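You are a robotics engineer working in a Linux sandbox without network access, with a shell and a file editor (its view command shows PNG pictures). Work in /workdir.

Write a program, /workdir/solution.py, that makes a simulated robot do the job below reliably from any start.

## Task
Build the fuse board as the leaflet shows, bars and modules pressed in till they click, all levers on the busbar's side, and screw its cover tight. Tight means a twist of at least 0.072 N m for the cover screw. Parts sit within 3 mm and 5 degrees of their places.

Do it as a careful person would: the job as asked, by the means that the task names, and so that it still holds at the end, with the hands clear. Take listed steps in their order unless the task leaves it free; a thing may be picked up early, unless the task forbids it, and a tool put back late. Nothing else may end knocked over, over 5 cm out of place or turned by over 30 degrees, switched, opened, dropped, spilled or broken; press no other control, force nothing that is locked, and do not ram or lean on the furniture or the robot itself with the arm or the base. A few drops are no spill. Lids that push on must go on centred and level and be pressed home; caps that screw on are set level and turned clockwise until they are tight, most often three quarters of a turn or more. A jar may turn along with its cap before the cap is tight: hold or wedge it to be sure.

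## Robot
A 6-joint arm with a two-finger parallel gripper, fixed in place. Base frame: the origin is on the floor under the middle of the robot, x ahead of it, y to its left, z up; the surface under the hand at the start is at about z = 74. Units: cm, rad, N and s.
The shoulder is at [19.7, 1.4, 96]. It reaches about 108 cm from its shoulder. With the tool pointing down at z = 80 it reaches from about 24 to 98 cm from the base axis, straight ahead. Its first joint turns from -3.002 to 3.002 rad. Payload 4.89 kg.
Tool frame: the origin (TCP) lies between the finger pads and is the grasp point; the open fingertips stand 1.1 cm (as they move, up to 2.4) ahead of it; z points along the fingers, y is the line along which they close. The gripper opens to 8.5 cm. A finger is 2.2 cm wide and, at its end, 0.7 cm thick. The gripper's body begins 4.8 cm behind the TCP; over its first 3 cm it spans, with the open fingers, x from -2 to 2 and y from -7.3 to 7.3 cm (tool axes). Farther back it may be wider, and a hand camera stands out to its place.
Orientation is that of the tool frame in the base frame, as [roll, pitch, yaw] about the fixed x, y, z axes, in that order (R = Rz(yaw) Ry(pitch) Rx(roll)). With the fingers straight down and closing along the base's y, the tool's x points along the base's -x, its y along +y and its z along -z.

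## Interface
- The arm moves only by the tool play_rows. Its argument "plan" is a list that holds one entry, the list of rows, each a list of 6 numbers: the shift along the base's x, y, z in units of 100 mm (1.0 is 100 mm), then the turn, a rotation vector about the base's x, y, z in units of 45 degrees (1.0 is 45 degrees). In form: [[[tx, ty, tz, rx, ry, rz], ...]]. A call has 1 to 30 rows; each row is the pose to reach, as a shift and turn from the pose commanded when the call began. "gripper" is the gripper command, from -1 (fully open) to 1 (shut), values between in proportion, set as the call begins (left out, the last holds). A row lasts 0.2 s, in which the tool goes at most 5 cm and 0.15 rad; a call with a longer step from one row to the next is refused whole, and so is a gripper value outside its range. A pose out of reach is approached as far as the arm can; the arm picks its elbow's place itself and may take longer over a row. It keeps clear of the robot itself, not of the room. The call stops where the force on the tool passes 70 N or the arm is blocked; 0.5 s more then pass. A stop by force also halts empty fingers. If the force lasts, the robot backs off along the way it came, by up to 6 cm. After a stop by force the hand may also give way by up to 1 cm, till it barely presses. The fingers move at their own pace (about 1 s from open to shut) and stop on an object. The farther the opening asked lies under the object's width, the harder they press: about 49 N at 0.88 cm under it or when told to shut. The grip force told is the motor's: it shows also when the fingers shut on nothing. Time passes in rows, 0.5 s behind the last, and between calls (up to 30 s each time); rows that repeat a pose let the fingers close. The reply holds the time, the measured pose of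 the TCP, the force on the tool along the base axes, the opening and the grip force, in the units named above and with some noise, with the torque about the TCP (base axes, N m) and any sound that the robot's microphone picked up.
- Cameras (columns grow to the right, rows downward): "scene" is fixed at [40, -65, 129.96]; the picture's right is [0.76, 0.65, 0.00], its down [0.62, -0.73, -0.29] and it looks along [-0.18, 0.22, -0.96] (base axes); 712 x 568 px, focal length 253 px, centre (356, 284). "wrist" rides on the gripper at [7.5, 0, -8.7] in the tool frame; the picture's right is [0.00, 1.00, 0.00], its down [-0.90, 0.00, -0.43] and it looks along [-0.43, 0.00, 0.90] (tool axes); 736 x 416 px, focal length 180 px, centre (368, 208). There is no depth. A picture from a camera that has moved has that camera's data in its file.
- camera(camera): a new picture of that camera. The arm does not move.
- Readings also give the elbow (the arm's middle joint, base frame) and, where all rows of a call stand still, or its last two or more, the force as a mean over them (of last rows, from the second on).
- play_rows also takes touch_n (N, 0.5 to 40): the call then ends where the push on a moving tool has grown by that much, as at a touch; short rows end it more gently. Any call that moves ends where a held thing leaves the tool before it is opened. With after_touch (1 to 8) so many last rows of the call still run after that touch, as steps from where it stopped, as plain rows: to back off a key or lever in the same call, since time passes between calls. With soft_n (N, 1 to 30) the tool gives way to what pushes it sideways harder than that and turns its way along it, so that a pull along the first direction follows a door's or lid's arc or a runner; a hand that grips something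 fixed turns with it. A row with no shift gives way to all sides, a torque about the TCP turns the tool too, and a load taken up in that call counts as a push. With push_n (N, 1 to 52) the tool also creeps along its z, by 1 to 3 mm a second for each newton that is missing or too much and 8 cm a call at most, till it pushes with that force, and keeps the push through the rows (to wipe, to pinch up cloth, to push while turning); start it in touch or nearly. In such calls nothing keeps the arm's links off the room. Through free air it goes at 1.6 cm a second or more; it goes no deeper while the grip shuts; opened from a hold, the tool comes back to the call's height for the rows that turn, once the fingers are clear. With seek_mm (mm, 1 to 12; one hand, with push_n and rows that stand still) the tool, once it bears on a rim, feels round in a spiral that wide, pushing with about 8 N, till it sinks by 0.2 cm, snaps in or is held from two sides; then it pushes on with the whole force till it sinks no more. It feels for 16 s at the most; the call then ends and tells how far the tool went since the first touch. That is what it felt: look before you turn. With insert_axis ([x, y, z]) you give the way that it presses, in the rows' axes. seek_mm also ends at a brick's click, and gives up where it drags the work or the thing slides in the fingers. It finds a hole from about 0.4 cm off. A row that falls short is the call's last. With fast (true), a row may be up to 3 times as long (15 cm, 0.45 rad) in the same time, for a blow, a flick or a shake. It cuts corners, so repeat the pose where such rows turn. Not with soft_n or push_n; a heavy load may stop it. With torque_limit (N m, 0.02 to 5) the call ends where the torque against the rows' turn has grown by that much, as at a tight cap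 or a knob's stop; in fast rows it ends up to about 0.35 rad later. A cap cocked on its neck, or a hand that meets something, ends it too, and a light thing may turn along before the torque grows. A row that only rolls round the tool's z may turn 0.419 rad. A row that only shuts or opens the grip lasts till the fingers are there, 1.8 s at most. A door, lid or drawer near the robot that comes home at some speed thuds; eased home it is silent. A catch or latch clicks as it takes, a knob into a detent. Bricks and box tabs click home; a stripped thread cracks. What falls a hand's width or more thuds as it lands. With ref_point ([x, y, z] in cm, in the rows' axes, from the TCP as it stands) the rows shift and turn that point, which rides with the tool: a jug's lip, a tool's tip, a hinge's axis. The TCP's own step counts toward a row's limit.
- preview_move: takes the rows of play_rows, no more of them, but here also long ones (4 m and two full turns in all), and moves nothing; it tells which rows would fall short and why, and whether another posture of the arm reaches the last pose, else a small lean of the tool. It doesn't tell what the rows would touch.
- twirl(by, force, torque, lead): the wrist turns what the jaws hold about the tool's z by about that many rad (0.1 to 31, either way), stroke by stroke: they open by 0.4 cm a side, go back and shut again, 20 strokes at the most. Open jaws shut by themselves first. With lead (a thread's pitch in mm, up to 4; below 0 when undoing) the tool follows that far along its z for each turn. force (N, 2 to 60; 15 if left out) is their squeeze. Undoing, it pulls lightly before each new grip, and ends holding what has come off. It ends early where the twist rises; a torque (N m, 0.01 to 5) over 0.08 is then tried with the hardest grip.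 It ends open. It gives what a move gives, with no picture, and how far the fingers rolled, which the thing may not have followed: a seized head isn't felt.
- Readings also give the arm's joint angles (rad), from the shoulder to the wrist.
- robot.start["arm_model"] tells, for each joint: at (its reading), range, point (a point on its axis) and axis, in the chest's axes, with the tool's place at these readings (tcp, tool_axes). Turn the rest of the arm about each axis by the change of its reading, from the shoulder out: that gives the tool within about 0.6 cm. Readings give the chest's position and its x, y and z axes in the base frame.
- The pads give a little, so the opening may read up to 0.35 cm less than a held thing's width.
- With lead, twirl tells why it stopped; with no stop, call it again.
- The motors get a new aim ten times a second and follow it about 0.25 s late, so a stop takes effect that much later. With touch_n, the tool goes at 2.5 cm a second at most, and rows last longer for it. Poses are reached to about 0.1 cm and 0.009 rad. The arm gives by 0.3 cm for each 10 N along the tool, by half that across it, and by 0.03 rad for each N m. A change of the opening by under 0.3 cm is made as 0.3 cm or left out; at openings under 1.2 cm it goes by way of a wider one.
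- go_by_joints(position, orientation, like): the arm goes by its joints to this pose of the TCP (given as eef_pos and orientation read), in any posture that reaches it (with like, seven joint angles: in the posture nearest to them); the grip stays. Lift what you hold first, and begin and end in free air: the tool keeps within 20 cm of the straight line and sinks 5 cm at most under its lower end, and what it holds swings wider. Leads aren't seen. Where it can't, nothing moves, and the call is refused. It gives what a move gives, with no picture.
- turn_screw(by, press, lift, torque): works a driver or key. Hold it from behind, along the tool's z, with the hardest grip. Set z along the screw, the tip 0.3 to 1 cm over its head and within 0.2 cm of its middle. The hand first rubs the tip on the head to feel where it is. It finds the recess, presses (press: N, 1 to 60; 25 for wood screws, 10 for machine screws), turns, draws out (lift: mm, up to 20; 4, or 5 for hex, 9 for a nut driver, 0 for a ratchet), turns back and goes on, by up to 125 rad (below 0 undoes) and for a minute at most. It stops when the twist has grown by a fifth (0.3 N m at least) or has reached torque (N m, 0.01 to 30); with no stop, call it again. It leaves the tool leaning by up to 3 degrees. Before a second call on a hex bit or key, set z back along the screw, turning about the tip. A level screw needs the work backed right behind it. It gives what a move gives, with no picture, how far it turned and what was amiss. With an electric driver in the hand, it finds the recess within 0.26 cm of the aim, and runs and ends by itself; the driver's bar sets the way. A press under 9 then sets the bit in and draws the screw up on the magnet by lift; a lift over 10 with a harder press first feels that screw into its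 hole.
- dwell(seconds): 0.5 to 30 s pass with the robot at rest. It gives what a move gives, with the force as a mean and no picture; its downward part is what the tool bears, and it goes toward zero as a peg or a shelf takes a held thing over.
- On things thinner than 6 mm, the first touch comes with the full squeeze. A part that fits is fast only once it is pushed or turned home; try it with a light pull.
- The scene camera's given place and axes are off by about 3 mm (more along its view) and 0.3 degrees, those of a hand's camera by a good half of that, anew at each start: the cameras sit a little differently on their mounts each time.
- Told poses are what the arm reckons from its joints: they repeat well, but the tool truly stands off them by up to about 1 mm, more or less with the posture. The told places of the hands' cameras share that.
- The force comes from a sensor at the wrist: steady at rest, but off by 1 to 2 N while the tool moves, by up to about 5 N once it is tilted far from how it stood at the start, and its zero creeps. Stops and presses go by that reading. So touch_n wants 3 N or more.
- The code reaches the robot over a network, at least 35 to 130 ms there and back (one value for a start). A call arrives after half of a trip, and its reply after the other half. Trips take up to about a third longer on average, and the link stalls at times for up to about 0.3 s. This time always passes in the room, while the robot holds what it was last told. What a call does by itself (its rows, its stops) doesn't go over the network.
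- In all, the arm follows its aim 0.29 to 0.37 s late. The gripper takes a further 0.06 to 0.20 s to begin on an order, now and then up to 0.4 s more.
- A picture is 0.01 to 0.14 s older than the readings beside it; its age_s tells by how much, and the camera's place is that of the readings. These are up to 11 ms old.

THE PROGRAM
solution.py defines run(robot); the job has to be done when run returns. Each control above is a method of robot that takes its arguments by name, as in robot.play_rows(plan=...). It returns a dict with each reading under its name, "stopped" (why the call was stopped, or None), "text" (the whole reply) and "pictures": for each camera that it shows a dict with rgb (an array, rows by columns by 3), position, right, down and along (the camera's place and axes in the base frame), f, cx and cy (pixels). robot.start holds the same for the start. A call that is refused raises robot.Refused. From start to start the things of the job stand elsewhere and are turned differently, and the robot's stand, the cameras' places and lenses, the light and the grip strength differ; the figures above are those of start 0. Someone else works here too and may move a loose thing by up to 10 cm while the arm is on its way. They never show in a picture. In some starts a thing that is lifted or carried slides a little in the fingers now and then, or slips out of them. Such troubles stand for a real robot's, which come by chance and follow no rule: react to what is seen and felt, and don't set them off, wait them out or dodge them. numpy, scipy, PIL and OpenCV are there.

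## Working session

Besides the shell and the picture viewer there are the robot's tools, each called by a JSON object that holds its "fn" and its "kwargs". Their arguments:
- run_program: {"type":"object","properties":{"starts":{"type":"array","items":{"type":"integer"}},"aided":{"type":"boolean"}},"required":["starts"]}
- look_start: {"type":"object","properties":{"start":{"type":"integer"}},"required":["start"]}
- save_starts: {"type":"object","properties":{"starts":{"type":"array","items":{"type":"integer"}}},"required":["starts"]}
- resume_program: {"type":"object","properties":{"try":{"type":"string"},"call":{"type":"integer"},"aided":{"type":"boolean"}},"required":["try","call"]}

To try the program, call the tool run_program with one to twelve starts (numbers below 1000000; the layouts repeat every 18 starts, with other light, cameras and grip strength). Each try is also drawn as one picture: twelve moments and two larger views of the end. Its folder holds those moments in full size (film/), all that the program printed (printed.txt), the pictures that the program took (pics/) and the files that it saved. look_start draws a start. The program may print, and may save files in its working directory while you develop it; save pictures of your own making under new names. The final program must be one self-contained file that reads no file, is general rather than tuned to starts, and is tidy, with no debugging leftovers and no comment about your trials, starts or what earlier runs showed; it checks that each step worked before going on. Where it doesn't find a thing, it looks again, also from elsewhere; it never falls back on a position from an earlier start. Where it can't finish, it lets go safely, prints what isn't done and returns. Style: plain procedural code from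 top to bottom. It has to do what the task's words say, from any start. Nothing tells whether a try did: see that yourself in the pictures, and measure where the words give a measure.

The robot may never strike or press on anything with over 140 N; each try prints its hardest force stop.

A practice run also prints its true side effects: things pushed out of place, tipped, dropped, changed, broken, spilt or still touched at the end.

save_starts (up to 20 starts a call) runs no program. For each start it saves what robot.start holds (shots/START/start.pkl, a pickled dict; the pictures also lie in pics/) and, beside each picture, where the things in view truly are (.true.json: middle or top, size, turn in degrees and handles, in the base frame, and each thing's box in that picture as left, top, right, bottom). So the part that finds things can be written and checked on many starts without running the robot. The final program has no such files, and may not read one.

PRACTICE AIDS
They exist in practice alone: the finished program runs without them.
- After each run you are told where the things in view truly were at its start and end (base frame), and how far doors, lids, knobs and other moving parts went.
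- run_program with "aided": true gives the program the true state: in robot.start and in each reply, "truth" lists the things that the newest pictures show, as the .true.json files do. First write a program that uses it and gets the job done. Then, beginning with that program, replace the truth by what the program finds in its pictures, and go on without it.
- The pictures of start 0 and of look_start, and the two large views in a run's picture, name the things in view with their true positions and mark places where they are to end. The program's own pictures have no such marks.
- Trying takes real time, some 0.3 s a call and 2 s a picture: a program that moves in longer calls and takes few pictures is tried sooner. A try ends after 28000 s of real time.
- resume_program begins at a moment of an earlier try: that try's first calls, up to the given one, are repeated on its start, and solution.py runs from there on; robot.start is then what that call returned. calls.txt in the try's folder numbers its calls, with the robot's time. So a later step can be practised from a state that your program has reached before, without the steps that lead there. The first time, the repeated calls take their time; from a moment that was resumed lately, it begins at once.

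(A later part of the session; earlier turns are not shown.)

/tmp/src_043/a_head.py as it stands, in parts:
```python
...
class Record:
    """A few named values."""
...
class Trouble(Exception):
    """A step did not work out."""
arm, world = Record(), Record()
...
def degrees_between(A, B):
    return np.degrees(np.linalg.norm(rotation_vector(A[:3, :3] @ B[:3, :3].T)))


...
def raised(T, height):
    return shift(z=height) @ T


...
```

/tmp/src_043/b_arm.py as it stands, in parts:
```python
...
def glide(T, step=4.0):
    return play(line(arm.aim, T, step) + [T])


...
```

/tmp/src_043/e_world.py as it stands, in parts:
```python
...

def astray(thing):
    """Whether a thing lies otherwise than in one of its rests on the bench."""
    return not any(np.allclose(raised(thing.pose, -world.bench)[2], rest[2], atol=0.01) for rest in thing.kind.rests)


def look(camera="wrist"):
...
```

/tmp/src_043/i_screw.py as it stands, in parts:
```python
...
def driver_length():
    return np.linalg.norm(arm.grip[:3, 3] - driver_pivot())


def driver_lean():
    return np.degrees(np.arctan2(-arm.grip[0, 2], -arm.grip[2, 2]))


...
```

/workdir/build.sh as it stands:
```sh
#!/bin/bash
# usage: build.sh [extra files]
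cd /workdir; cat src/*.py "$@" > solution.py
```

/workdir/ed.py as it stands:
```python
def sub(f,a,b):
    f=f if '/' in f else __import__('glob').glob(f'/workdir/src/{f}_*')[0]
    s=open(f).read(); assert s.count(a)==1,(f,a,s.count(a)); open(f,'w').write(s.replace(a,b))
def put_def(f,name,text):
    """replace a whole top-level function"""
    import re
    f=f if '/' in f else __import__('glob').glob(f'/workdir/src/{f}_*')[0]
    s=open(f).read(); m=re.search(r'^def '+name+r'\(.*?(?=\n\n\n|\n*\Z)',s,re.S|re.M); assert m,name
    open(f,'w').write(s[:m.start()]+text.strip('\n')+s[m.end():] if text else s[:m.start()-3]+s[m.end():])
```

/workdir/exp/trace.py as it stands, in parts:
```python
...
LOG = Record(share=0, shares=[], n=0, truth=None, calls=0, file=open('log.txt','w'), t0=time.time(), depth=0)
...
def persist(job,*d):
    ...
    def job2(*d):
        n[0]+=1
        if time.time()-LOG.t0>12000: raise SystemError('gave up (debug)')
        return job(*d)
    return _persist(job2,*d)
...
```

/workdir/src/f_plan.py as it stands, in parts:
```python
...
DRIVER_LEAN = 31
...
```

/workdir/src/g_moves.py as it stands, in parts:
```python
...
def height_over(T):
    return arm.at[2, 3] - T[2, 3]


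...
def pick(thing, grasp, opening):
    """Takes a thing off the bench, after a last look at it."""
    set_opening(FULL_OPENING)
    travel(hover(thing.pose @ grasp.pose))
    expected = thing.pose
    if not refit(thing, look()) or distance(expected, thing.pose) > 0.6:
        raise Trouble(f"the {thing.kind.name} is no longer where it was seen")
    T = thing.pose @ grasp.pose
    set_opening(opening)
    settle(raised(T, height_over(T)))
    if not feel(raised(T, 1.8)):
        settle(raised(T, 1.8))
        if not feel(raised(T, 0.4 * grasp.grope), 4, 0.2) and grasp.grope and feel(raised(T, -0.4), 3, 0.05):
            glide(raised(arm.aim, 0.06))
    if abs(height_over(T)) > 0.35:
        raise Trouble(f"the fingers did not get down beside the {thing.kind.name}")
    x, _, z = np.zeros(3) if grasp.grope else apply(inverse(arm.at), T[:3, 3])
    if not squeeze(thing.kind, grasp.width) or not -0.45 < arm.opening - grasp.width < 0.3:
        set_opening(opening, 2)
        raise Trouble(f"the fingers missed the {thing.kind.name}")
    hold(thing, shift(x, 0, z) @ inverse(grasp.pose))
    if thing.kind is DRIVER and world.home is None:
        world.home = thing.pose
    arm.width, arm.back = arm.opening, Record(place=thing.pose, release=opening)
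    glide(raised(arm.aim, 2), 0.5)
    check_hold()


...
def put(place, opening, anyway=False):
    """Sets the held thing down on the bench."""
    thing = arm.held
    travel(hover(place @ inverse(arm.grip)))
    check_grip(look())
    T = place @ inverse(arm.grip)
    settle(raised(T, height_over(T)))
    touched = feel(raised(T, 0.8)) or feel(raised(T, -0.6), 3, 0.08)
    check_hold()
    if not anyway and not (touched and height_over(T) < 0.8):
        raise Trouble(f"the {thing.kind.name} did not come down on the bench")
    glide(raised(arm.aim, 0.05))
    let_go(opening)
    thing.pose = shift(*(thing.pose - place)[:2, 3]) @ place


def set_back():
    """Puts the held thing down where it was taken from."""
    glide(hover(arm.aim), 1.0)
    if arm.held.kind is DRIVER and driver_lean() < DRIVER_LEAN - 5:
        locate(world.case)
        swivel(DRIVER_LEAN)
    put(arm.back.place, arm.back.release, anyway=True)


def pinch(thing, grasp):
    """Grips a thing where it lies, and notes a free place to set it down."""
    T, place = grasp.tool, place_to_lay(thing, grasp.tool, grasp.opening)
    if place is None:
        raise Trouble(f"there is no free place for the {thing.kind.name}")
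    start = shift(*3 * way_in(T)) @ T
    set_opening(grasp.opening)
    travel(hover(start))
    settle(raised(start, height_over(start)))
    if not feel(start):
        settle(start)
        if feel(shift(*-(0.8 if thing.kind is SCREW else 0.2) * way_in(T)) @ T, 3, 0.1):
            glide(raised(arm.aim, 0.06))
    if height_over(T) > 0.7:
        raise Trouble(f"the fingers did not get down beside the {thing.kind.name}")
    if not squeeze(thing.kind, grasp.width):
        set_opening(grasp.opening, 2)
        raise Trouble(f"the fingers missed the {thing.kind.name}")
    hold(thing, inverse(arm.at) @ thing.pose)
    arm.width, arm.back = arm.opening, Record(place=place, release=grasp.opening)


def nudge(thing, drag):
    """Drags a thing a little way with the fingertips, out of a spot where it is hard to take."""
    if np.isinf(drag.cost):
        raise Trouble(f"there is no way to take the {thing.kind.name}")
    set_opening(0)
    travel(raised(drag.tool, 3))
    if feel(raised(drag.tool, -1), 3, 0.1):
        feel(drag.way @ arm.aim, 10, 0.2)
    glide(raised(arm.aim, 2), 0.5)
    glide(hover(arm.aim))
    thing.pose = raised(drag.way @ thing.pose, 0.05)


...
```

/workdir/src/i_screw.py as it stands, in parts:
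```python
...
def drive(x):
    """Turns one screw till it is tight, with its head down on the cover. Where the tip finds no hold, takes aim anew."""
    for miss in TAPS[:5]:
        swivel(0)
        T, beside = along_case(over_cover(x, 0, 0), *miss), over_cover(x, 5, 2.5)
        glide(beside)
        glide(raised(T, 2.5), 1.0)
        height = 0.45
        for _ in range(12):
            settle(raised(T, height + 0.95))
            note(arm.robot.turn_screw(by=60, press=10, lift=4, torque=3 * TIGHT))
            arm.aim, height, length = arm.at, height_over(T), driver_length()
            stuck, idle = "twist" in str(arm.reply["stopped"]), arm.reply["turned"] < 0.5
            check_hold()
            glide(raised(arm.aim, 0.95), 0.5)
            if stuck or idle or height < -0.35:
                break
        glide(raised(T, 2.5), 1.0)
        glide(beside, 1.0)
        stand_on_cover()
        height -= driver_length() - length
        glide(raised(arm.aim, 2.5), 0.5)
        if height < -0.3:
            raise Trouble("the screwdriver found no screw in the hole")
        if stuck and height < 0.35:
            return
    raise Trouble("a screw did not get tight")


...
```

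```bash
cd /workdir; ./lg 044_start54 0 100000 170 | head -120
```

```text
1072 album 4 True [0.67, 0.67] view 4 moved [ 0.06 -0.09] 0.4 err [-0.04 0.06 0. ] tyaw 126.0 tilt 0
1074 confirm screw True view 5 [ 58.29 -20.89 74.42] yaw 173.7 up [-0.99 0. 0.17] 
1074 plan screw last False w 0.8 back [-0.99 0. 0.17] open 2.4/2.4 to [ 31.57 -61.17 74.42] yaw -15.0 up [-0.99 0. 0.17] q [-1.4 0.7 1.7 2.4 1.6 2. ]
1077 refit screw True 0.67 view 6 moved [0. 0.] 0.0 
1084 touch 0.29 over aim; z 2.39 F [-1.5 0.9 1.2]
1087 pick screw w 0.9 grip 18.0
1090 grip [] view 7 changed [0. 0. 0.] 0.0 
1094 touch 0.55 over aim; z 2.45 F [-1.4 0.5 1.6]
1101 confirm screw True view 8 [ 31.61 -61.18 74.42] yaw -15.8 up [-0.99 0. 0.17] 
1101 plan screw last True w 0.8 back [-0.28 -0. 0.96] open 2.4/1.4 to [ 56.2 -38.96 82.7 ] yaw -114.1 up [0. 0. 1.] q [-0.7 0.5 1.8 2.4 1.8 1.2]
1104 refit screw True 0.67 view 9 moved [0. 0.] 0.0 
1110 touch 0.3 over aim; z 2.01 F [-1.3 1.3 2.8]
1113 pick screw w 0.9 grip 29.3
1116 grip [] view 10 changed [0. 0. 0.] 0.0 
1116 refit case True 0.57 view 10 moved [0.02 0.06] 0.0 err [-0.02 0.12 0. ] tyaw 126.0 tilt 0
1122 tap 0.11 at [11.75 -0.04 8.81] F [-0.7 0.8 1.9]
1125 tap 0.12 at [11.73 -0.14 8.82] F [-1.1 0. 1.3]
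1129 tap -0.28 at [11.6 0.1 8.42] F [-0.8 -0.1 1.2]
1129 seat screw h -0.28 off [-0.11 0.09]
1137 touch 0.42 over aim; z 10.05 F [-1. 1. 1.6]
1141 touch 1.32 over aim; z 10.95 F [-0.5 1. 1.9]
1143 head_height 0.90
1143 set_screw DONE screw t 2326 real 1891 cpu 4
1152 album 4 True [0.69, 0.69] view 14 moved [-0.02 -0.04] 0.0 err [-0.04 0.08 0. ] tyaw 126.0 tilt 0
1154 confirm screw True view 15 [79.49 0.79 74.42] yaw -156.0 up [-0.99 0. 0.17] 
1154 plan screw last False w 0.8 back [-0.99 0. 0.17] open 2.4/2.4 to [ 31.57 -61.17 74.42] yaw -15.0 up [-0.99 0. 0.17] q [-1.4 0.7 1.7 2.4 1.6 2. ]
1157 refit screw True 0.28 view 16 moved [0. 0.] 0.0 
1163 touch 0.28 over aim; z 2.38 F [-1. 0.8 1.7]
1166 pick screw w 0.9 grip 27.7
1169 grip [0.28] view 17 changed [0. 0. 0.] 0.0 
1173 touch 0.54 over aim; z 2.44 F [-1.1 1.5 1.3]
1180 confirm screw True view 18 [ 31.56 -61.08 74.42] yaw -15.6 up [-0.99 0. 0.17] 
1180 plan screw last True w 0.8 back [-0.28 -0. 0.96] open 2.4/1.4 to [ 69.91 -57.91 82.7 ] yaw 65.8 up [0. 0. 1.] q [-1. 1.2 0.5 1.5 1.3 -2.1]
1183 refit screw True 0.28 view 19 moved [0. 0.] 0.0 
1189 touch 0.29 over aim; z 2.0 F [-1.3 0.5 2.6]
1192 pick screw w 0.9 grip 28.5
1195 grip [] view 20 changed [0. 0. 0.] 0.0 
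1195 refit case True 0.65 view 20 moved [-0.02 -0.05] 0.1 err [-0.06 0.03 0. ] tyaw 126.0 tilt 0
1201 tap -0.34 at [-1.175e+01 1.000e-02 8.360e+00] F [-0.6 1.1 1.2]
1201 seat screw h -0.34 off [-0.04 0.01]
1209 touch 0.42 over aim; z 10.05 F [-1.2 1.3 2. ]
1213 touch 1.32 over aim; z 10.95 F [-1.2 1.4 1.7]
1215 head_height 0.90
1215 set_screw DONE screw t 2500 real 2044 cpu 6
1224 album 4 True [0.67, 0.67] view 24 moved [0.01 0.05] 0.1 err [0.06 0.08 0. ] tyaw 126.0 tilt 0
1226 refit case True 0.9 view 25 moved [-0.02 -0. ] 0.0 err [0.04 0.07 0. ] tyaw 126.0 tilt 0
1228 confirm screwdriver True view 26 [ 75.43 -18.87 74.54] yaw 48.8 up [-1. 0. 0.05] 
1228 plan screwdriver last False w 3.26 back [-1. 0. 0.] open 4.9/4.9 to [ 71. -31.36 74.54] yaw 90.0 up [-1. 0. 0.05] q [-0.5 0.7 1.6 2.3 1.5 1.1]
1231 refit screwdriver True 0.51 view 27 moved [ 0.04 -0.04] 0.2 
1238 pick screwdriver w 3.36 grip 33.8
1240 grip [0.43, 0.51] view 28 changed [0. 0. 0.] 0.0 
1243 touch 0.66 over aim; z 2.85 F [-1.3 1.2 1.4]
1250 confirm screwdriver True view 29 [ 70.71 -31.34 74.54] yaw 89.1 up [-1. 0. 0.05] 
1250 plan screwdriver last True w 3.26 back [-0.52 0. 0.86] open 4.9/4.9 to [ 57.52 -52.41 84.7 ] yaw -69.2 up [0. 0. 1.] q [-0.9 0.4 1.6 2.5 1.7 0.2]
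1254 refit screwdriver True 0.44 view 30 moved [-0.03 -0. ] 0.3 
1262 pick screwdriver w 3.36 grip 34.4
1266 see_tip tip [ 8.53 0.07 15.79] lean 30.7 len 16.69 w 3.36 view 31
1266 refit case True 0.69 view 31 moved [-0.03 0.01] 0.1 err [0.01 0.08 0. ] tyaw 126.0 tilt 0
1268 touch 2.14 over aim; z 25.77 F [-2.4 0.2 0.9]
1268 stand_on_cover tip [ 8.6 0.07 15.91] lean 30.7 len 16.83 w 3.36 view 31
1275 see_tip tip [-0.22 -0.14 18.27] lean -0.7 len 16.83 w 3.26 view 32
1275 refit case True 0.63 view 32 moved [0.02 0. ] 0.0 err [0.03 0.08 0. ] tyaw 126.0 tilt 0
1278 touch 1.71 over aim; z 25.68 F [-0.7 1.4 1.4]
1278 stand_on_cover tip [-0.22 -0.13 17.98] lean -0.7 len 16.53 w 3.26 view 32
1279 swivel tip [-0.22 -0.13 17.98] lean -0.7 len 16.53 w 3.26 view 32
1283 . [ 56.16 -39. 100.54] F [-1.53 1.32 2.87] w 3.23 the bit has found no recess []
1283 screw turned 0.0 twist -0.01 tip [11.95 0.05 8.56] the bit has found no recess real 2288
1288 see_tip tip [ 0.15 -0.05 17.98] lean 0.5 len 16.53 w 3.23 view 33
1288 refit case True 0.61 view 33 moved [-0.01 -0.01] 0.0 err [0.02 0.07 0. ] tyaw 126.0 tilt 0
1292 touch 2.02 over aim; z 25.7 F [-2. 1.4 1.1]
1292 stand_on_cover tip [ 0.15 -0.05 18. ] lean 0.5 len 16.55 w 3.23 view 33
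1297 see_tip tip [ 1.9e-01 -1.0e-02 1.8e+01] lean 0.7 len 16.55 w 3.23 view 34
1297 refit case True 0.62 view 34 moved [-0.01 0.03] 0.0 err [0.01 0.1 0. ] tyaw 126.0 tilt 0
1299 touch 2.0 over aim; z 25.7 F [-2. 1.4 1.7]
1299 stand_on_cover tip [ 1.9e-01 -1.0e-02 1.8e+01] lean 0.7 len 16.55 w 3.23 view 34
1300 swivel tip [ 1.9e-01 -1.0e-02 1.8e+01] lean 0.7 len 16.55 w 3.23 view 34
1304 screw turned 14.19 twist -0.05 tip [11.64 -0.07 8.64] None real 2425
1308 screw turned 11.903 twist -0.02 tip [11.56 -0.07 8.67] None real 2544
1312 . [ 56.37 -39.25 99.91] F [-1.8 1.5 1. ] w 3.2 the twist has grown []
1312 screw turned 5.585 twist 0.00 tip [11.56 -0.08 7.91] the twist has grown real 2652
1318 see_tip tip [ 0.33 -0.09 18. ] lean 1.1 len 16.55 w 3.2 view 35
1318 refit case True 0.65 view 35 moved [-0.01 -0.03] 0.0 err [0. 0.07 0. ] tyaw 126.0 tilt 0
1320 touch 2.56 over aim; z 26.26 F [-1.7 1.1 1.1]
1320 stand_on_cover tip [ 0.34 -0.09 18.56] lean 1.1 len 17.11 w 3.2 view 35
1321 drive TROUBLE the screwdriver found no screw in the hole
1321 tighten TROUBLE the screwdriver found no screw in the hole
1324 refit case True 0.72 view 36 moved [-0.02 -0.03] 0.0 err [-0.02 0.04 0. ] tyaw 126.0 tilt 0
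1327 see_tip tip [ 0.16 -0.06 18.56] lean 0.5 len 17.11 w 3.2 view 37
1327 refit case True 0.67 view 37 moved [0.04 0.03] 0.0 err [0.03 0.07 0. ] tyaw 126.0 tilt 0
1331 touch 1.99 over aim; z 26.25 F [-1.9 1.5 1.9]
1331 stand_on_cover tip [ 0.16 -0.06 18.55] lean 0.5 len 17.10 w 3.2 view 37
1338 see_tip tip [ 8.75 0.02 16.14] lean 30.8 len 17.10 w 3.2 view 38
1338 refit case True 0.69 view 38 moved [ 0.01 -0.01] 0.1 err [0.03 0.06 0. ] tyaw 126.0 tilt 0
1340 touch 1.8 over aim; z 25.85 F [-1.8 0.5 0.8]
1340 stand_on_cover tip [ 8.65 0.02 15.97] lean 30.8 len 16.91 w 3.2 view 38
1341 swivel tip [ 8.65 0.02 15.97] lean 30.8 len 16.91 w 3.2 view 38
1344 grip [0.69, 0.69] view 39 changed [0. 0. 0.] 0.0 
1347 touch 0.81 over aim; z 2.5 F [-2.5 -1.3 1.1]
1353 recover done
1356 refit case True 0.78 view 40 moved [0.01 0.02] 0.1 err [ 0.04 0.08 -0. ] tyaw 126.0 tilt 0
1365 pinch screwdriver cost 0.5 open 5.0 lean 0 h -0.10 w 2.69
1370 refit case True 0.88 view 41 moved [-0.03 0.01] 0.0 err [ 0.02 0.09 -0. ] tyaw 126.0 tilt 0
1371 . [ 64.78 -50.76 97.11] F [-1.7 1.4 0.6] w 2.69 None []
1372 . [ 64.67 -50.82 97.11] F [-1.7 1.8 0.4] w 2.69 None []
1373 . [ 64.57 -50.78 97.02] F [-0.7 1.4 0.2] w 2.69 None []
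1374 see_tip tip [-10.65 0.52 2.55] lean -84.4 len 10.71 w 2.69 view 42
1374 refit case True 0.86 view 42 moved [ 0.05 -0.03] 0.0 err [ 0.06 0.06 -0. ] tyaw 126.0 tilt 0
1375 . [ 64.47 -50.74 97.02] F [-1.1 1.3 0.3] w 2.69 None []
1376 . [ 64.34 -50.69 96.93] F [-1.5 1.8 0.9] w 2.69 None []
1377 . [ 64.23 -50.61 96.91] F [-1.2 1.9 0.8] w 2.69 None []
1378 . [ 63.85 -50.47 96.58] F [-1.3 1.5 0.8] w 2.69 None []
1378 touch 6.02 over aim; z 22.58 F [-1.3 1.5 0.8]
1378 stand_on_cover tip [-14.65 0.72 2.94] lean -84.4 len 14.73 w 2.69 view 42
1386 see_tip TROUBLE the screwdriver's tip was not seen
1386 stand_on_cover TROUBLE the screwdriver's tip was not seen
1386 swivel TROUBLE the screwdriver's tip was not seen
1386 rescue TROUBLE the screwdriver's tip was not seen
1386 tighten TROUBLE the screwdriver's tip was not seen
1389 grip [0.86, 0.86] view 44 changed [0. 0. 0.] 0.0 
1391 . [ 66.21 -18.15 111.3 ] F [-4.8 0.6 0.6] w 2.69 None []
```

View /workdir/runs/044_start54/film.png

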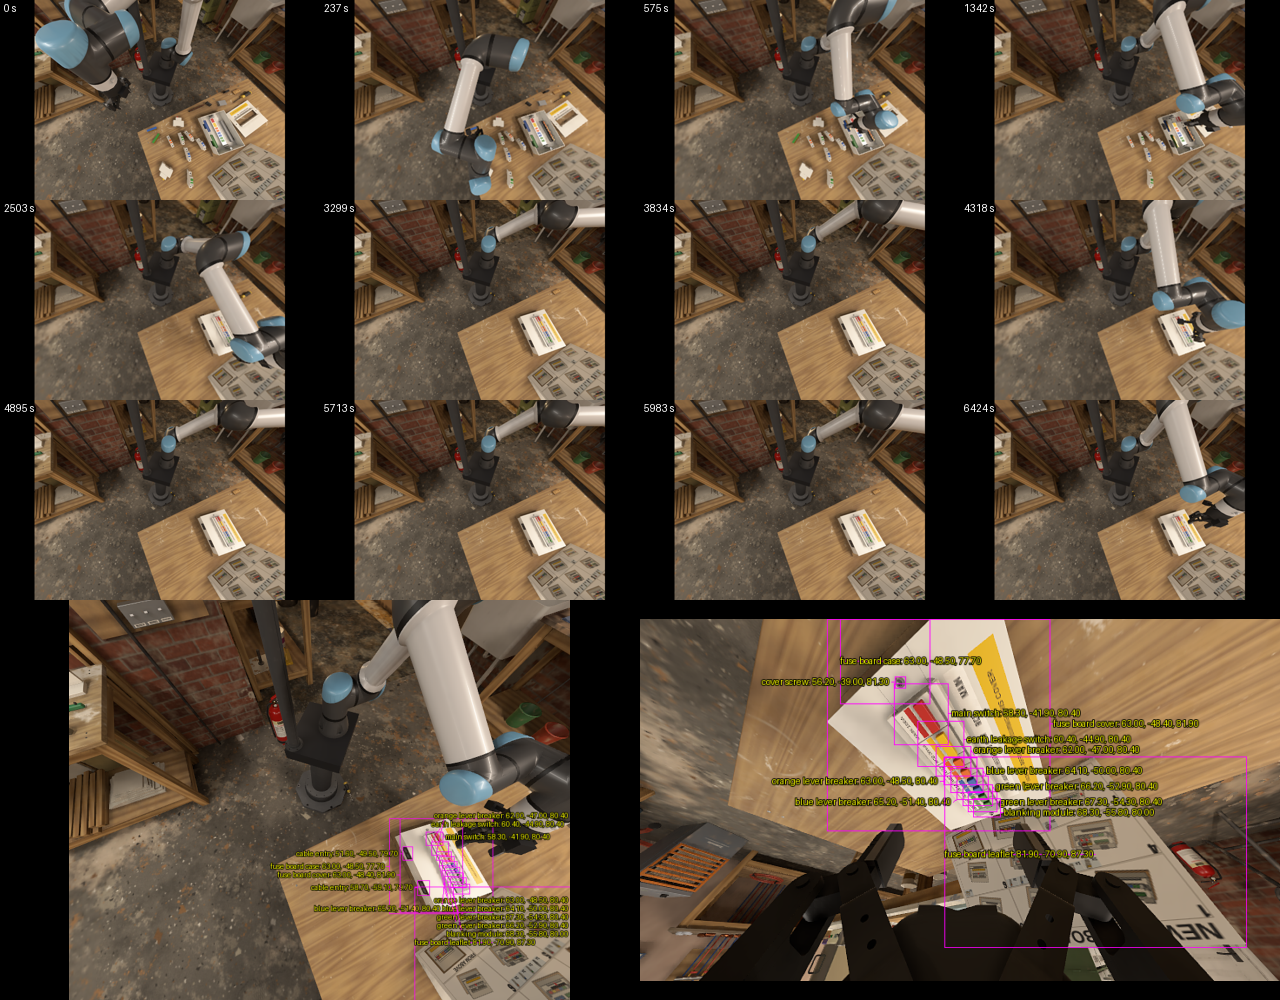

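```bash
cd /workdir && cat > /tmp/e3.py <<'EOF'
import sys; sys.path.insert(0,'/workdir')
from ed import *
sub('/workdir/src/e_world.py','rest[2], atol=0.01)','rest[2], atol=(0.01, 0.01, 0.01, 0.1))') if 0 else None
put_def('/workdir/src/e_world.py','astray','''
def astray(thing):
    """Whether a thing lies otherwise than in one of its rests on the bench."""
    return not any((abs(raised(thing.pose, -world.bench) - rest)[2] < (0.01, 0.01, 0.01, 0.1)).all() for rest in thing.kind.rests)
''')
sub('g','raised(drag.way @ thing.pose, 0.05)','raised(drag.way @ thing.pose, 0.15)')
sub('g','Record(place=thing.pose, release=opening)','Record(place=thing.pose, release=opening, grip=arm.grip)')
sub('g','Record(place=place, release=grasp.opening)','Record(place=place, release=grasp.opening, grip=arm.grip)')
sub('g','driver_lean() < DRIVER_LEAN - 5','degrees_between(arm.grip, arm.back.grip) > 5')
sub('i','''        height -= driver_length() - length
        glide(raised(arm.aim, 2.5), 0.5)
        if height < -0.3:
            raise Trouble("the screwdriver found no screw in the hole")
        if stuck and height < 0.35:''','''        heights = height, height - (driver_length() - length)
        glide(raised(arm.aim, 2.5), 0.5)
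        if max(heights) < -0.3:
            raise Trouble("the screwdriver found no screw in the hole")
        if stuck and min(heights) < 0.35:''')
sub('/workdir/exp/trace.py','''        if time.time()-LOG.t0>12000: raise SystemError('gave up (debug)')
        return job(*d)''','''        if time.time()-LOG.t0>8000 or getattr(LOG,'lost',0)>=2: raise SystemError('gave up (debug)')
        try: return job(*d)
        except Trouble as e: LOG.lost=getattr(LOG,'lost',0)+('was not found' in str(e)); raise''')
EOF
python /tmp/e3.py; ./lg 044_start54 1389 1440 170 | head -30; grep -n "real" runs/041_start7[2-6]/log.txt | tail -25 | cut -c1-120; sed -n '/^def register/,/^def /p' src/d_vision.py
```

```text
1389 grip [0.86, 0.86] view 44 changed [0. 0. 0.] 0.0 
1391 . [ 66.21 -18.15 111.3 ] F [-4.8 0.6 0.6] w 2.69 None []
1391 touch 35.86 over aim; z 37.3 F [-4.8 0.6 0.6]
1394 . [ 66.19 -18.13 111.28] F [-4.81 0.42 1.08] w 4.96 None ['heard: thud, thud, thud']
1397 recover done
1399 refit case True 0.88 view 45 moved [-0.03 -0.01] 0.0 err [ 0.04 0.05 -0. ] tyaw 126.0 tilt 0
1401 refit case True 0.79 view 46 moved [0.01 0.04] 0.0 err [ 0.04 0.1 -0. ] tyaw 126.0 tilt 0
1405 touch 0.43 over aim; z 10.06 F [-1.6 1. 1.6]
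1409 touch 0.82 over aim; z 10.45 F [-1.7 1.3 1.5]
1411 head_height 0.39
1411 set_screw DONE screw t 3161 real 2872 cpu 13
1413 refit case True 0.77 view 47 moved [ 0. -0.05] 0.0 err [ 0.05 0.05 -0. ] tyaw 126.0 tilt 0
1417 touch 0.41 over aim; z 10.04 F [-1. 0.8 1.8]
1421 touch 1.29 over aim; z 10.92 F [-1.6 1.2 2.4]
1423 head_height 0.88
1423 set_screw DONE screw t 3189 real 2902 cpu 14
1425 confirm screwdriver False view 48 [ 80.04 -26.28 74.54] yaw 150.0 up [-1. 0. 0.05] 
1431 confirm screwdriver False view 51 [ 80.04 -26.28 74.54] yaw 150.0 up [-1. 0. 0.05] 
1440 album 4 True [0.69, 0.69] view 55 moved [0.01 0.02] 0.0 err [ 0.06 0.07 -0. ] tyaw 126.0 tilt 0
1440 any 1 screwdriver case 4 score 0.00 [-28.3 -1.9 11.7] tilt 133 
runs/041_start74/log.txt:559:1228      screw turned 0.279 twist 0.00 tip [11.66 -0.06  7.79] the twist has grown real 24
runs/041_start74/log.txt:568:1243      screw turned 0.0 twist 0.00 tip [1.177e+01 1.000e-02 8.060e+00] the twist has gro
runs/041_start74/log.txt:581:1270      screw turned 0.0 twist -0.02 tip [11.68 -0.02  7.79] the twist has grown real 263
runs/041_start74/log.txt:625:1353      screw turned 0.035 twist 0.01 tip [11.7  -0.03  7.8 ] the twist has grown real 28
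runs/041_start74/log.txt:634:1368      screw turned 0.035 twist -0.02 tip [11.69 -0.11  7.8 ] the twist has grown real 2
runs/041_start74/log.txt:643:1382      screw turned 0.035 twist 0.00 tip [11.64 -0.11  7.75] the twist has grown real 28
runs/041_start74/log.txt:652:1398      screw turned 0.035 twist 0.01 tip [11.56 -0.07  7.78] the twist has grown real 29
runs/041_start74/log.txt:661:1412      screw turned 0.035 twist -0.01 tip [11.63 -0.12  7.76] the twist has grown real 2
runs/041_start75/log.txt:33:  59  survey DONE  t 181 real 297 cpu 42
runs/041_start75/log.txt:65: 137  install DONE busbar t 353 real 413 cpu 49
runs/041_start75/log.txt:88: 195  install DONE neutral bar t 473 real 503 cpu 52
runs/041_start75/log.txt:120: 276  install DONE earth bar t 642 real 628 cpu 58
runs/041_start75/log.txt:132: 308  install DONE cable entry t 706 real 673 cpu 58
runs/041_start75/log.txt:144: 339  install DONE cable entry t 768 real 720 cpu 59
runs/041_start75/log.txt:167: 398  install DONE main switch t 883 real 805 cpu 61
runs/041_start75/log.txt:222: 525  install DONE earth leakage switch t 1143 real 999 cpu 66
runs/041_start75/log.txt:236: 558  install DONE orange lever breaker t 1205 real 1046 cpu 67
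runs/041_start75/log.txt:277: 660  install DONE orange lever breaker t 1400 real 1171 cpu 75
runs/041_start75/log.txt:291: 692  install DONE blue lever breaker t 1461 real 1211 cpu 76
runs/041_start75/log.txt:305: 726  install DONE blue lever breaker t 1526 real 1257 cpu 77
runs/041_start75/log.txt:319: 758  install DONE green lever breaker t 1586 real 1302 cpu 78
runs/041_start76/log.txt:21:  46  survey DONE  t 138 real 280 cpu 42
runs/041_start76/log.txt:46: 111  install DONE busbar t 274 real 369 cpu 46
runs/041_start76/log.txt:93: 213  install DONE neutral bar t 506 real 539 cpu 55
runs/041_start76/log.txt:125: 290  install DONE earth bar t 674 real 661 cpu 58
def register(kind, T, views, others, slack):
    """The best fit within about slack of a pose, and the share of its edges that the views bear out."""
    return max((fit(kind, S, views, others) for S in (T, align(kind, T, views, others, slack))), key=lambda f: f[1])


def screw_in(view, place, others):
```

```bash
cd /workdir && python - <<'EOF'
import sys; sys.path.insert(0,'/workdir')
from ed import *
sub('g','''    if not anyway and not (touched and height_over(T) < 0.8):''','''    if "out of reach" in arm.reply["text"] or not (anyway or touched and height_over(T) < 0.8):''')
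EOF
./build.sh exp/trace.py && python -c "import solution"
```

```text
(no output)
```

{"fn": "run_program", "kwargs": {"starts": [108,109,110,111,112,113,114,115,116,117,118,119], "aided": true}}

```text
start 108: the simulator could not run this start; take another

start 109: the program did not end by itself; ended at 217 s after 78 calls; force stops 0; side effects: none; picture: runs/045_start109/film.png
truly, at the start (base frame, cm): fuse board case middle [58.8, -36.4, 77.7], turned 145.0 degrees; cable entry middle [35.0, -38.7, 75.7], turned -136.0 degrees; cable entry middle [55.2, -12.2, 75.7], turned -150.0 degrees; fuse board cover middle [87.3, -13.1, 75.3], turned -135.0 degrees; earth bar middle [31.3, -51.2, 74.6], turned -152.0 degrees; neutral bar middle [39.8, -80.7, 74.6], turned -142.0 degrees; busbar middle [35.7, -26.0, 74.6], turned -124.0 degrees; main switch middle [38.8, -45.6, 77.9], turned -145.0 degrees; earth leakage switch middle [53.7, -72.1, 75.8], turned 77.0 degrees; orange lever breaker middle [29.3, -62.2, 77.9], turned -119.0 degrees; orange lever breaker middle [48.0, -54.1, 77.9], turned -135.0 degrees; blue lever breaker middle [40.4, -57.2, 77.9], turned -134.0 degrees; blue lever breaker middle [26.7, -68.4, 77.9], turned -147.0 degrees; green lever breaker middle [40.2, -63.5, 77.9], turned -121.0 degrees; green lever breaker middle [28.6, -41.7, 77.9], turned -132.0 degrees; blanking module middle [64.8, -10.6, 74.9], turned -136.0 degrees
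truly, at the end (base frame, cm): fuse board case middle [58.8, -36.4, 77.7], turned 145.0 degrees; cable entry middle [35.0, -38.7, 75.7], turned -136.0 degrees; cable entry middle [55.2, -12.2, 75.7], turned -150.0 degrees; fuse board cover middle [87.3, -13.1, 75.3], turned -135.0 degrees; earth bar middle [31.3, -51.2, 74.6], turned -152.0 degrees; neutral bar middle [39.8, -80.7, 74.6], turned -142.0 degrees; busbar middle [35.7, -26.0, 74.6], turned -124.0 degrees; main switch middle [38.8, -45.6, 77.9], turned -145.0 degrees; earth leakage switch middle [53.7, -72.1, 75.8], turned 77.0 degrees; orange lever breaker middle [29.3, -62.2, 77.9], turned -119.0 degrees; orange lever breaker middle [48.0, -54.1, 77.9], turned -135.0 degrees; blue lever breaker middle [40.4, -57.2, 77.9], turned -134.0 degrees; blue lever breaker middle [26.7, -68.4, 77.9], turned -147.0 degrees; green lever breaker middle [40.2, -63.5, 77.9], turned -121.0 degrees; green lever breaker middle [28.6, -41.7, 77.9], turned -132.0 degrees; fuse board leaflet middle [82.1, -58.0, 87.3], turned -133.0 degrees
Trouble: the case and the leaflet were not found.

start 110: the program ran to its end; ended at 3232 s after 1242 calls; force stops 0; side effects: none; picture: runs/045_start110/film.png
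truly, at the start (base frame, cm): fuse board case middle [63.9, -38.5, 77.7], turned -133.0 degrees; cable entry middle [34.4, -46.6, 75.7], turned 12.0 degrees; cable entry middle [51.2, -20.2, 75.7], turned 1.0 degrees; fuse board cover middle [96.1, -17.1, 75.3], turned 54.0 degrees; earth bar middle [17.1, -58.2, 74.6], turned 129.0 degrees; neutral bar middle [30.1, -58.3, 74.6], turned -112.0 degrees; busbar middle [51.2, -27.1, 75.3], turned -130.0 degrees; main switch middle [46.1, -52.7, 75.8], turned 174.0 degrees; earth leakage switch middle [56.2, -74.1, 75.8], turned 39.0 degrees; orange lever breaker middle [25.5, -63.8, 77.9], turned -139.0 degrees; orange lever breaker middle [54.6, -60.5, 77.9], turned -102.0 degrees; blue lever breaker middle [38.3, -54.4, 77.9], turned -137.0 degrees; blue lever breaker middle [37.7, -75.3, 77.9], turned -103.0 degrees; green lever breaker middle [44.1, -65.6, 77.9], turned -137.0 degrees; green lever breaker middle [40.1, -68.3, 77.9], turned -131.0 degrees; blanking module middle [63.8, -16.1, 74.9], turned -166.0 degrees
truly, at the end (base frame, cm): fuse board case middle [63.9, -38.5, 77.7], turned -133.0 degrees; fuse board cover middle [63.9, -38.4, 81.9], turned -133.0 degrees; main switch middle [58.4, -44.4, 80.4], turned -133.0 degrees; earth leakage switch middle [60.8, -41.7, 80.4], turned -133.0 degrees; orange lever breaker middle [62.7, -39.8, 80.4], turned -133.0 degrees; orange lever breaker middle [63.9, -38.5, 80.4], turned -133.0 degrees; blue lever breaker middle [65.1, -37.1, 80.4], turned -133.0 degrees; blue lever breaker middle [66.3, -35.8, 80.4], turned -133.0 degrees; green lever breaker middle [67.6, -34.5, 80.4], turned -133.0 degrees; green lever breaker middle [68.8, -33.2, 80.4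], turned -133.0 degrees; blanking module middle [70.0, -31.9, 80.0], turned 47.0 degrees; cover screw middle [71.9, -29.9, 81.3], turned 121.0 degrees; yellow screwdriver middle [82.0, -4.8, 75.5], turned -140.0 degrees; screw holder middle [77.8, 0.7, 74.6], turned -135.0 degrees
Trouble: the screw slipped out of the fingers.
The fuse board is built, its cover is screwed tight, and the screwdriver is back in its place.

start 111: the simulator could not run this start; take another

start 112: the simulator could not run this start; take another

start 113: the simulator could not run this start; take another

start 114: the program ran to its end; ended at 3454 s after 1337 calls; force stops 0; side effects: none; picture: runs/045_start114/film.png
truly, at the start (base frame, cm): fuse board case middle [55.9, -52.0, 77.7], turned -141.0 degrees; cable entry middle [50.8, -30.0, 75.7], turned 73.0 degrees; cable entry middle [60.7, -28.5, 75.7], turned 101.0 degrees; fuse board cover middle [88.1, -27.5, 75.3], turned 157.0 degrees; earth bar middle [29.2, -51.9, 74.6], turned -15.0 degrees; neutral bar middle [16.6, -67.0, 74.6], turned 179.0 degrees; busbar middle [40.3, -42.2, 74.6], turned -118.0 degrees; main switch middle [34.4, -60.6, 77.9], turned -133.0 degrees; earth leakage switch middle [17.3, -86.0, 75.8], turned 4.0 degrees; orange lever breaker middle [20.7, -58.5, 77.9], turned -162.0 degrees; orange lever breaker middle [47.2, -70.3, 77.9], turned -131.0 degrees; blue lever breaker middle [29.7, -65.2, 77.9], turned -126.0 degrees; blue lever breaker middle [40.9, -79.0, 77.9], turned -136.0 degrees; green lever breaker middle [39.5, -88.7, 77.9], turned -140.0 degrees; green lever breaker middle [27.6, -78.6, 77.9], turned -126.0 degrees; blanking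 module middle [55.3, -19.7, 74.9], turned 117.0 degrees
truly, at the end (base frame, cm): fuse board case middle [55.9, -52.1, 77.7], turned -141.0 degrees; fuse board cover middle [55.9, -52.1, 81.9], turned -142.0 degrees; main switch middle [49.6, -57.1, 80.4], turned -141.0 degrees; earth leakage switch middle [52.4, -54.9, 80.4], turned -141.0 degrees; orange lever breaker middle [54.5, -53.2, 80.4], turned -141.0 degrees; orange lever breaker middle [55.9, -52.1, 80.4], turned -141.0 degrees; blue lever breaker middle [57.3, -51.0, 80.4], turned -141.0 degrees; blue lever breaker middle [58.7, -49.8, 80.4], turned -142.0 degrees; green lever breaker middle [61.5, -47.6, 80.4], turned -142.0 degrees; green lever breaker middle [60.1, -48.7, 80.4], turned -141.0 degrees; blanking module middle [62.9, -46.5, 80.0], turned 39.0 degrees; cover screw middle [65.1, -44.8, 81.3], turned 64.0 degrees; yellow screwdriver middle [72.9, -12.9, 75.5], turned -140.0 degrees; screw holder middle [67.2, -9.9, 74.6], turned -135.0 degrees
Trouble: the neutral bar slipped out of the fingers.
Trouble: the green lever breaker slipped out of the fingers.
Trouble: the screwdriver slipped out of the fingers.
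The fuse board is built, its cover is screwed tight, and the screwdriver is back in its place.

start 115: the simulator could not run this start; take another

start 116: the simulator could not run this start; take another

start 117: the program ran to its end; ended at 5246 s after 1970 calls; force stops 0; side effects: none; picture: runs/045_start117/film.png
truly, at the start (base frame, cm): fuse board case middle [63.3, -44.6, 77.7], turned -138.0 degrees; cable entry middle [60.2, -26.4, 75.7], turned -112.0 degrees; cable entry middle [52.8, -23.8, 75.7], turned 43.0 degrees; fuse board cover middle [85.0, -21.8, 75.3], turned -129.0 degrees; earth bar middle [28.8, -47.6, 74.6], turned -24.0 degrees; neutral bar middle [40.1, -93.4, 74.6], turned 98.0 degrees; busbar middle [42.0, -38.0, 74.6], turned 86.0 degrees; main switch middle [14.9, -68.1, 75.8], turned 15.0 degrees; earth leakage switch middle [20.0, -55.0, 75.8], turned 124.0 degrees; orange lever breaker middle [29.3, -65.6, 77.9], turned -135.0 degrees; orange lever breaker middle [50.4, -61.0, 77.9], turned -139.0 degrees; blue lever breaker middle [35.3, -57.3, 77.9], turned -120.0 degrees; blue lever breaker middle [28.2, -70.9, 77.9], turned -129.0 degrees; green lever breaker middle [38.6, -73.1, 77.9], turned -114.0 degrees; green lever breaker middle [32.4, -61.8, 77.9], turned -137.0 degrees; blanking module middle [62.9, -7.2, 74.9], turned 98.0 degrees
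truly, at the end (base frame, cm): fuse board case middle [63.9, -45.2, 77.7], turned -137.0 degrees; fuse board cover middle [64.0, -45.3, 81.9], turned -137.0 degrees; main switch middle [58.0, -50.8, 80.4], turned -137.0 degrees; earth leakage switch middle [60.7, -48.3, 80.4], turned -137.0 degrees; orange lever breaker middle [67.9, -41.6, 80.4], turned -137.0 degrees; orange lever breaker middle [63.9, -45.2, 80.4], turned -137.0 degrees; blue lever breaker middle [62.7, -46.5, 80.4], turned -137.0 degrees; blue lever breaker middle [66.6, -42.8, 80.4], turned -136.0 degrees; green lever breaker middle [69.2, -40.3, 80.4], turned -137.0 degrees; green lever breaker middle [65.3, -44.0, 80.4], turned -137.0 degrees; blanking module middle [70.5, -39.1, 80.0], turned 43.0 degrees; cover screw middle [72.5, -37.2, 81.3], turned 51.0 degrees; yellow screwdriver middle [77.3, -7.8, 75.5], turned -135.0 degrees; screw holder middle [74.2, -2.8, 74.6], turned -135.0 degrees
Trouble: the neutral bar slipped out of the fingers.
Trouble: the orange lever breaker slipped out of the fingers.
Trouble: the green lever breaker slipped out of the fingers.
Trouble: the green lever breaker slipped out of the fingers.
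Trouble: the green lever breaker slipped out of the fingers.
The fuse board is built, its cover is screwed tight, and the screwdriver is back in its place.

start 118: the program did not end by itself; ended at 542 s after 205 calls; force stops 0; side effects: none; picture: runs/045_start118/film.png
truly, at the start (base frame, cm): fuse board case middle [60.8, -51.4, 77.7], turned -135.0 degrees; cable entry middle [47.9, -38.5, 75.7], turned 27.0 degrees; cable entry middle [62.3, -21.9, 75.7], turned -119.0 degrees; fuse board cover middle [88.6, -28.7, 75.3], turned -149.0 degrees; earth bar middle [32.5, -57.8, 74.6], turned -44.0 degrees; neutral bar middle [17.4, -80.5, 74.6], turned 101.0 degrees; busbar middle [40.0, -37.0, 74.6], turned 46.0 degrees; main switch middle [41.9, -62.4, 77.9], turned -147.0 degrees; earth leakage switch middle [49.4, -84.5, 75.8], turned 163.0 degrees; orange lever breaker middle [27.3, -75.7, 77.9], turned -143.0 degrees; orange lever breaker middle [49.8, -70.4, 77.9], turned -125.0 degrees; blue lever breaker middle [38.0, -66.8, 77.9], turned -140.0 degrees; blue lever breaker middle [27.5, -82.0, 77.9], turned -137.0 degrees; green lever breaker middle [42.1, -86.4, 77.9], turned -130.0 degrees; green lever breaker middle [28.3, -68.9, 77.9], turned -111.0 degrees; blanking module middle [56.4, -30.9, 74.9], turned -118.0 degrees
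truly, at the end (base frame, cm): fuse board case middle [60.8, -51.4, 77.7], turned -135.0 degrees; cable entry middle [47.9, -38.5, 75.7], turned 27.0 degrees; cable entry middle [62.3, -21.9, 75.7], turned -119.0 degrees; fuse board cover middle [88.6, -28.7, 75.3], turned -149.0 degrees; earth bar middle [32.5, -57.8, 74.6], turned -44.0 degrees; busbar middle [57.5, -45.6, 78.5], turned -135.0 degrees; main switch middle [41.9, -62.4, 77.9], turned -147.0 degrees; earth leakage switch middle [49.4, -84.5, 75.8], turned 163.0 degrees; orange lever breaker middle [27.3, -75.7, 77.9], turned -143.0 degrees; orange lever breaker middle [49.8, -70.4, 77.9], turned -125.0 degrees; blue lever breaker middle [38.0, -66.8, 77.9], turned -140.0 degrees; blue lever breaker middle [27.5, -82.0, 77.9], turned -137.0 degrees; green lever breaker middle [42.1, -86.4, 77.9], turned -130.0 degrees; green lever breaker middle [28.3, -68.9, 77.9], turned -111.0 degrees; blanking module middle [56.4, -30.9, 74.9], turned -118.0 degrees; fuse board leaflet middle [80.5, -73.3, 87.3], turned -137.0 degrees
Trouble: the fingers missed the busbar.
Trouble: the fingers missed the busbar.

start 119: the simulator could not run this start; take another
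```

```bash
cd /workdir; ls runs | grep 045; free -m; for s in 109 118; do echo == $s; cat runs/045_start$s/printed.txt | tail -8; tail -5 runs/045_start$s/log.txt | cut -c1-200; tail -3 runs/045_start$s/calls.txt | cut -c1-200; done; grep -h "real" runs/045_start11[047]/log.txt | grep put_back
```

```text
045_start108
045_start109
045_start110
045_start111
045_start112
045_start113
045_start114
045_start115
045_start116
045_start117
045_start118
045_start119
               total        used        free      shared  buff/cache   available
Mem:            3984         314        3733          13         120        3669
Swap:              0           0           0
== 109
Trouble: the case and the leaflet were not found.
  65    find screw stand [(0.47, [74.2, 4.3])]
  65    find screw [(0.73, [61.3, -7.6]), (0.59, [88.6, 10.9])]
  67    confirm screw True view 31 [61.22 -7.55 74.42] yaw -122.8 up [-0.99  0.    0.17] 
  69    confirm screw True view 32 [88.62 10.77 74.42] yaw 60.5 up [-0.99  0.    0.17] 
  69  survey DONE  t 194 real 363 cpu 66
76 213.0 s camera
77 216.6 s play_rows
78 216.7 s camera
== 118
Trouble: the fingers missed the busbar.
Trouble: the fingers missed the busbar.
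 191    put done
 193      find neutral bar []
 193    confirm neutral bar False view 45 [86.02  5.02 74.  ] yaw 135.0 up [0. 0. 1.] err [-0.08 -0.18  0.02] tyaw 135.0 tilt 0
 197      find neutral bar []
 206      album 4 True [0.46, 0.46] view 51 moved [-0.01 -0.01] 0.0 err [-0.05  0.01  0.  ] tyaw -135.0 tilt 0
203 537.3 s camera
204 541.6 s play_rows
205 541.9 s camera
1243  put_back DONE  t 3231 real 4042 cpu 154
1338  put_back DONE  t 3454 real 4337 cpu 161
1971  put_back DONE  t 5246 real 5898 cpu 305
```

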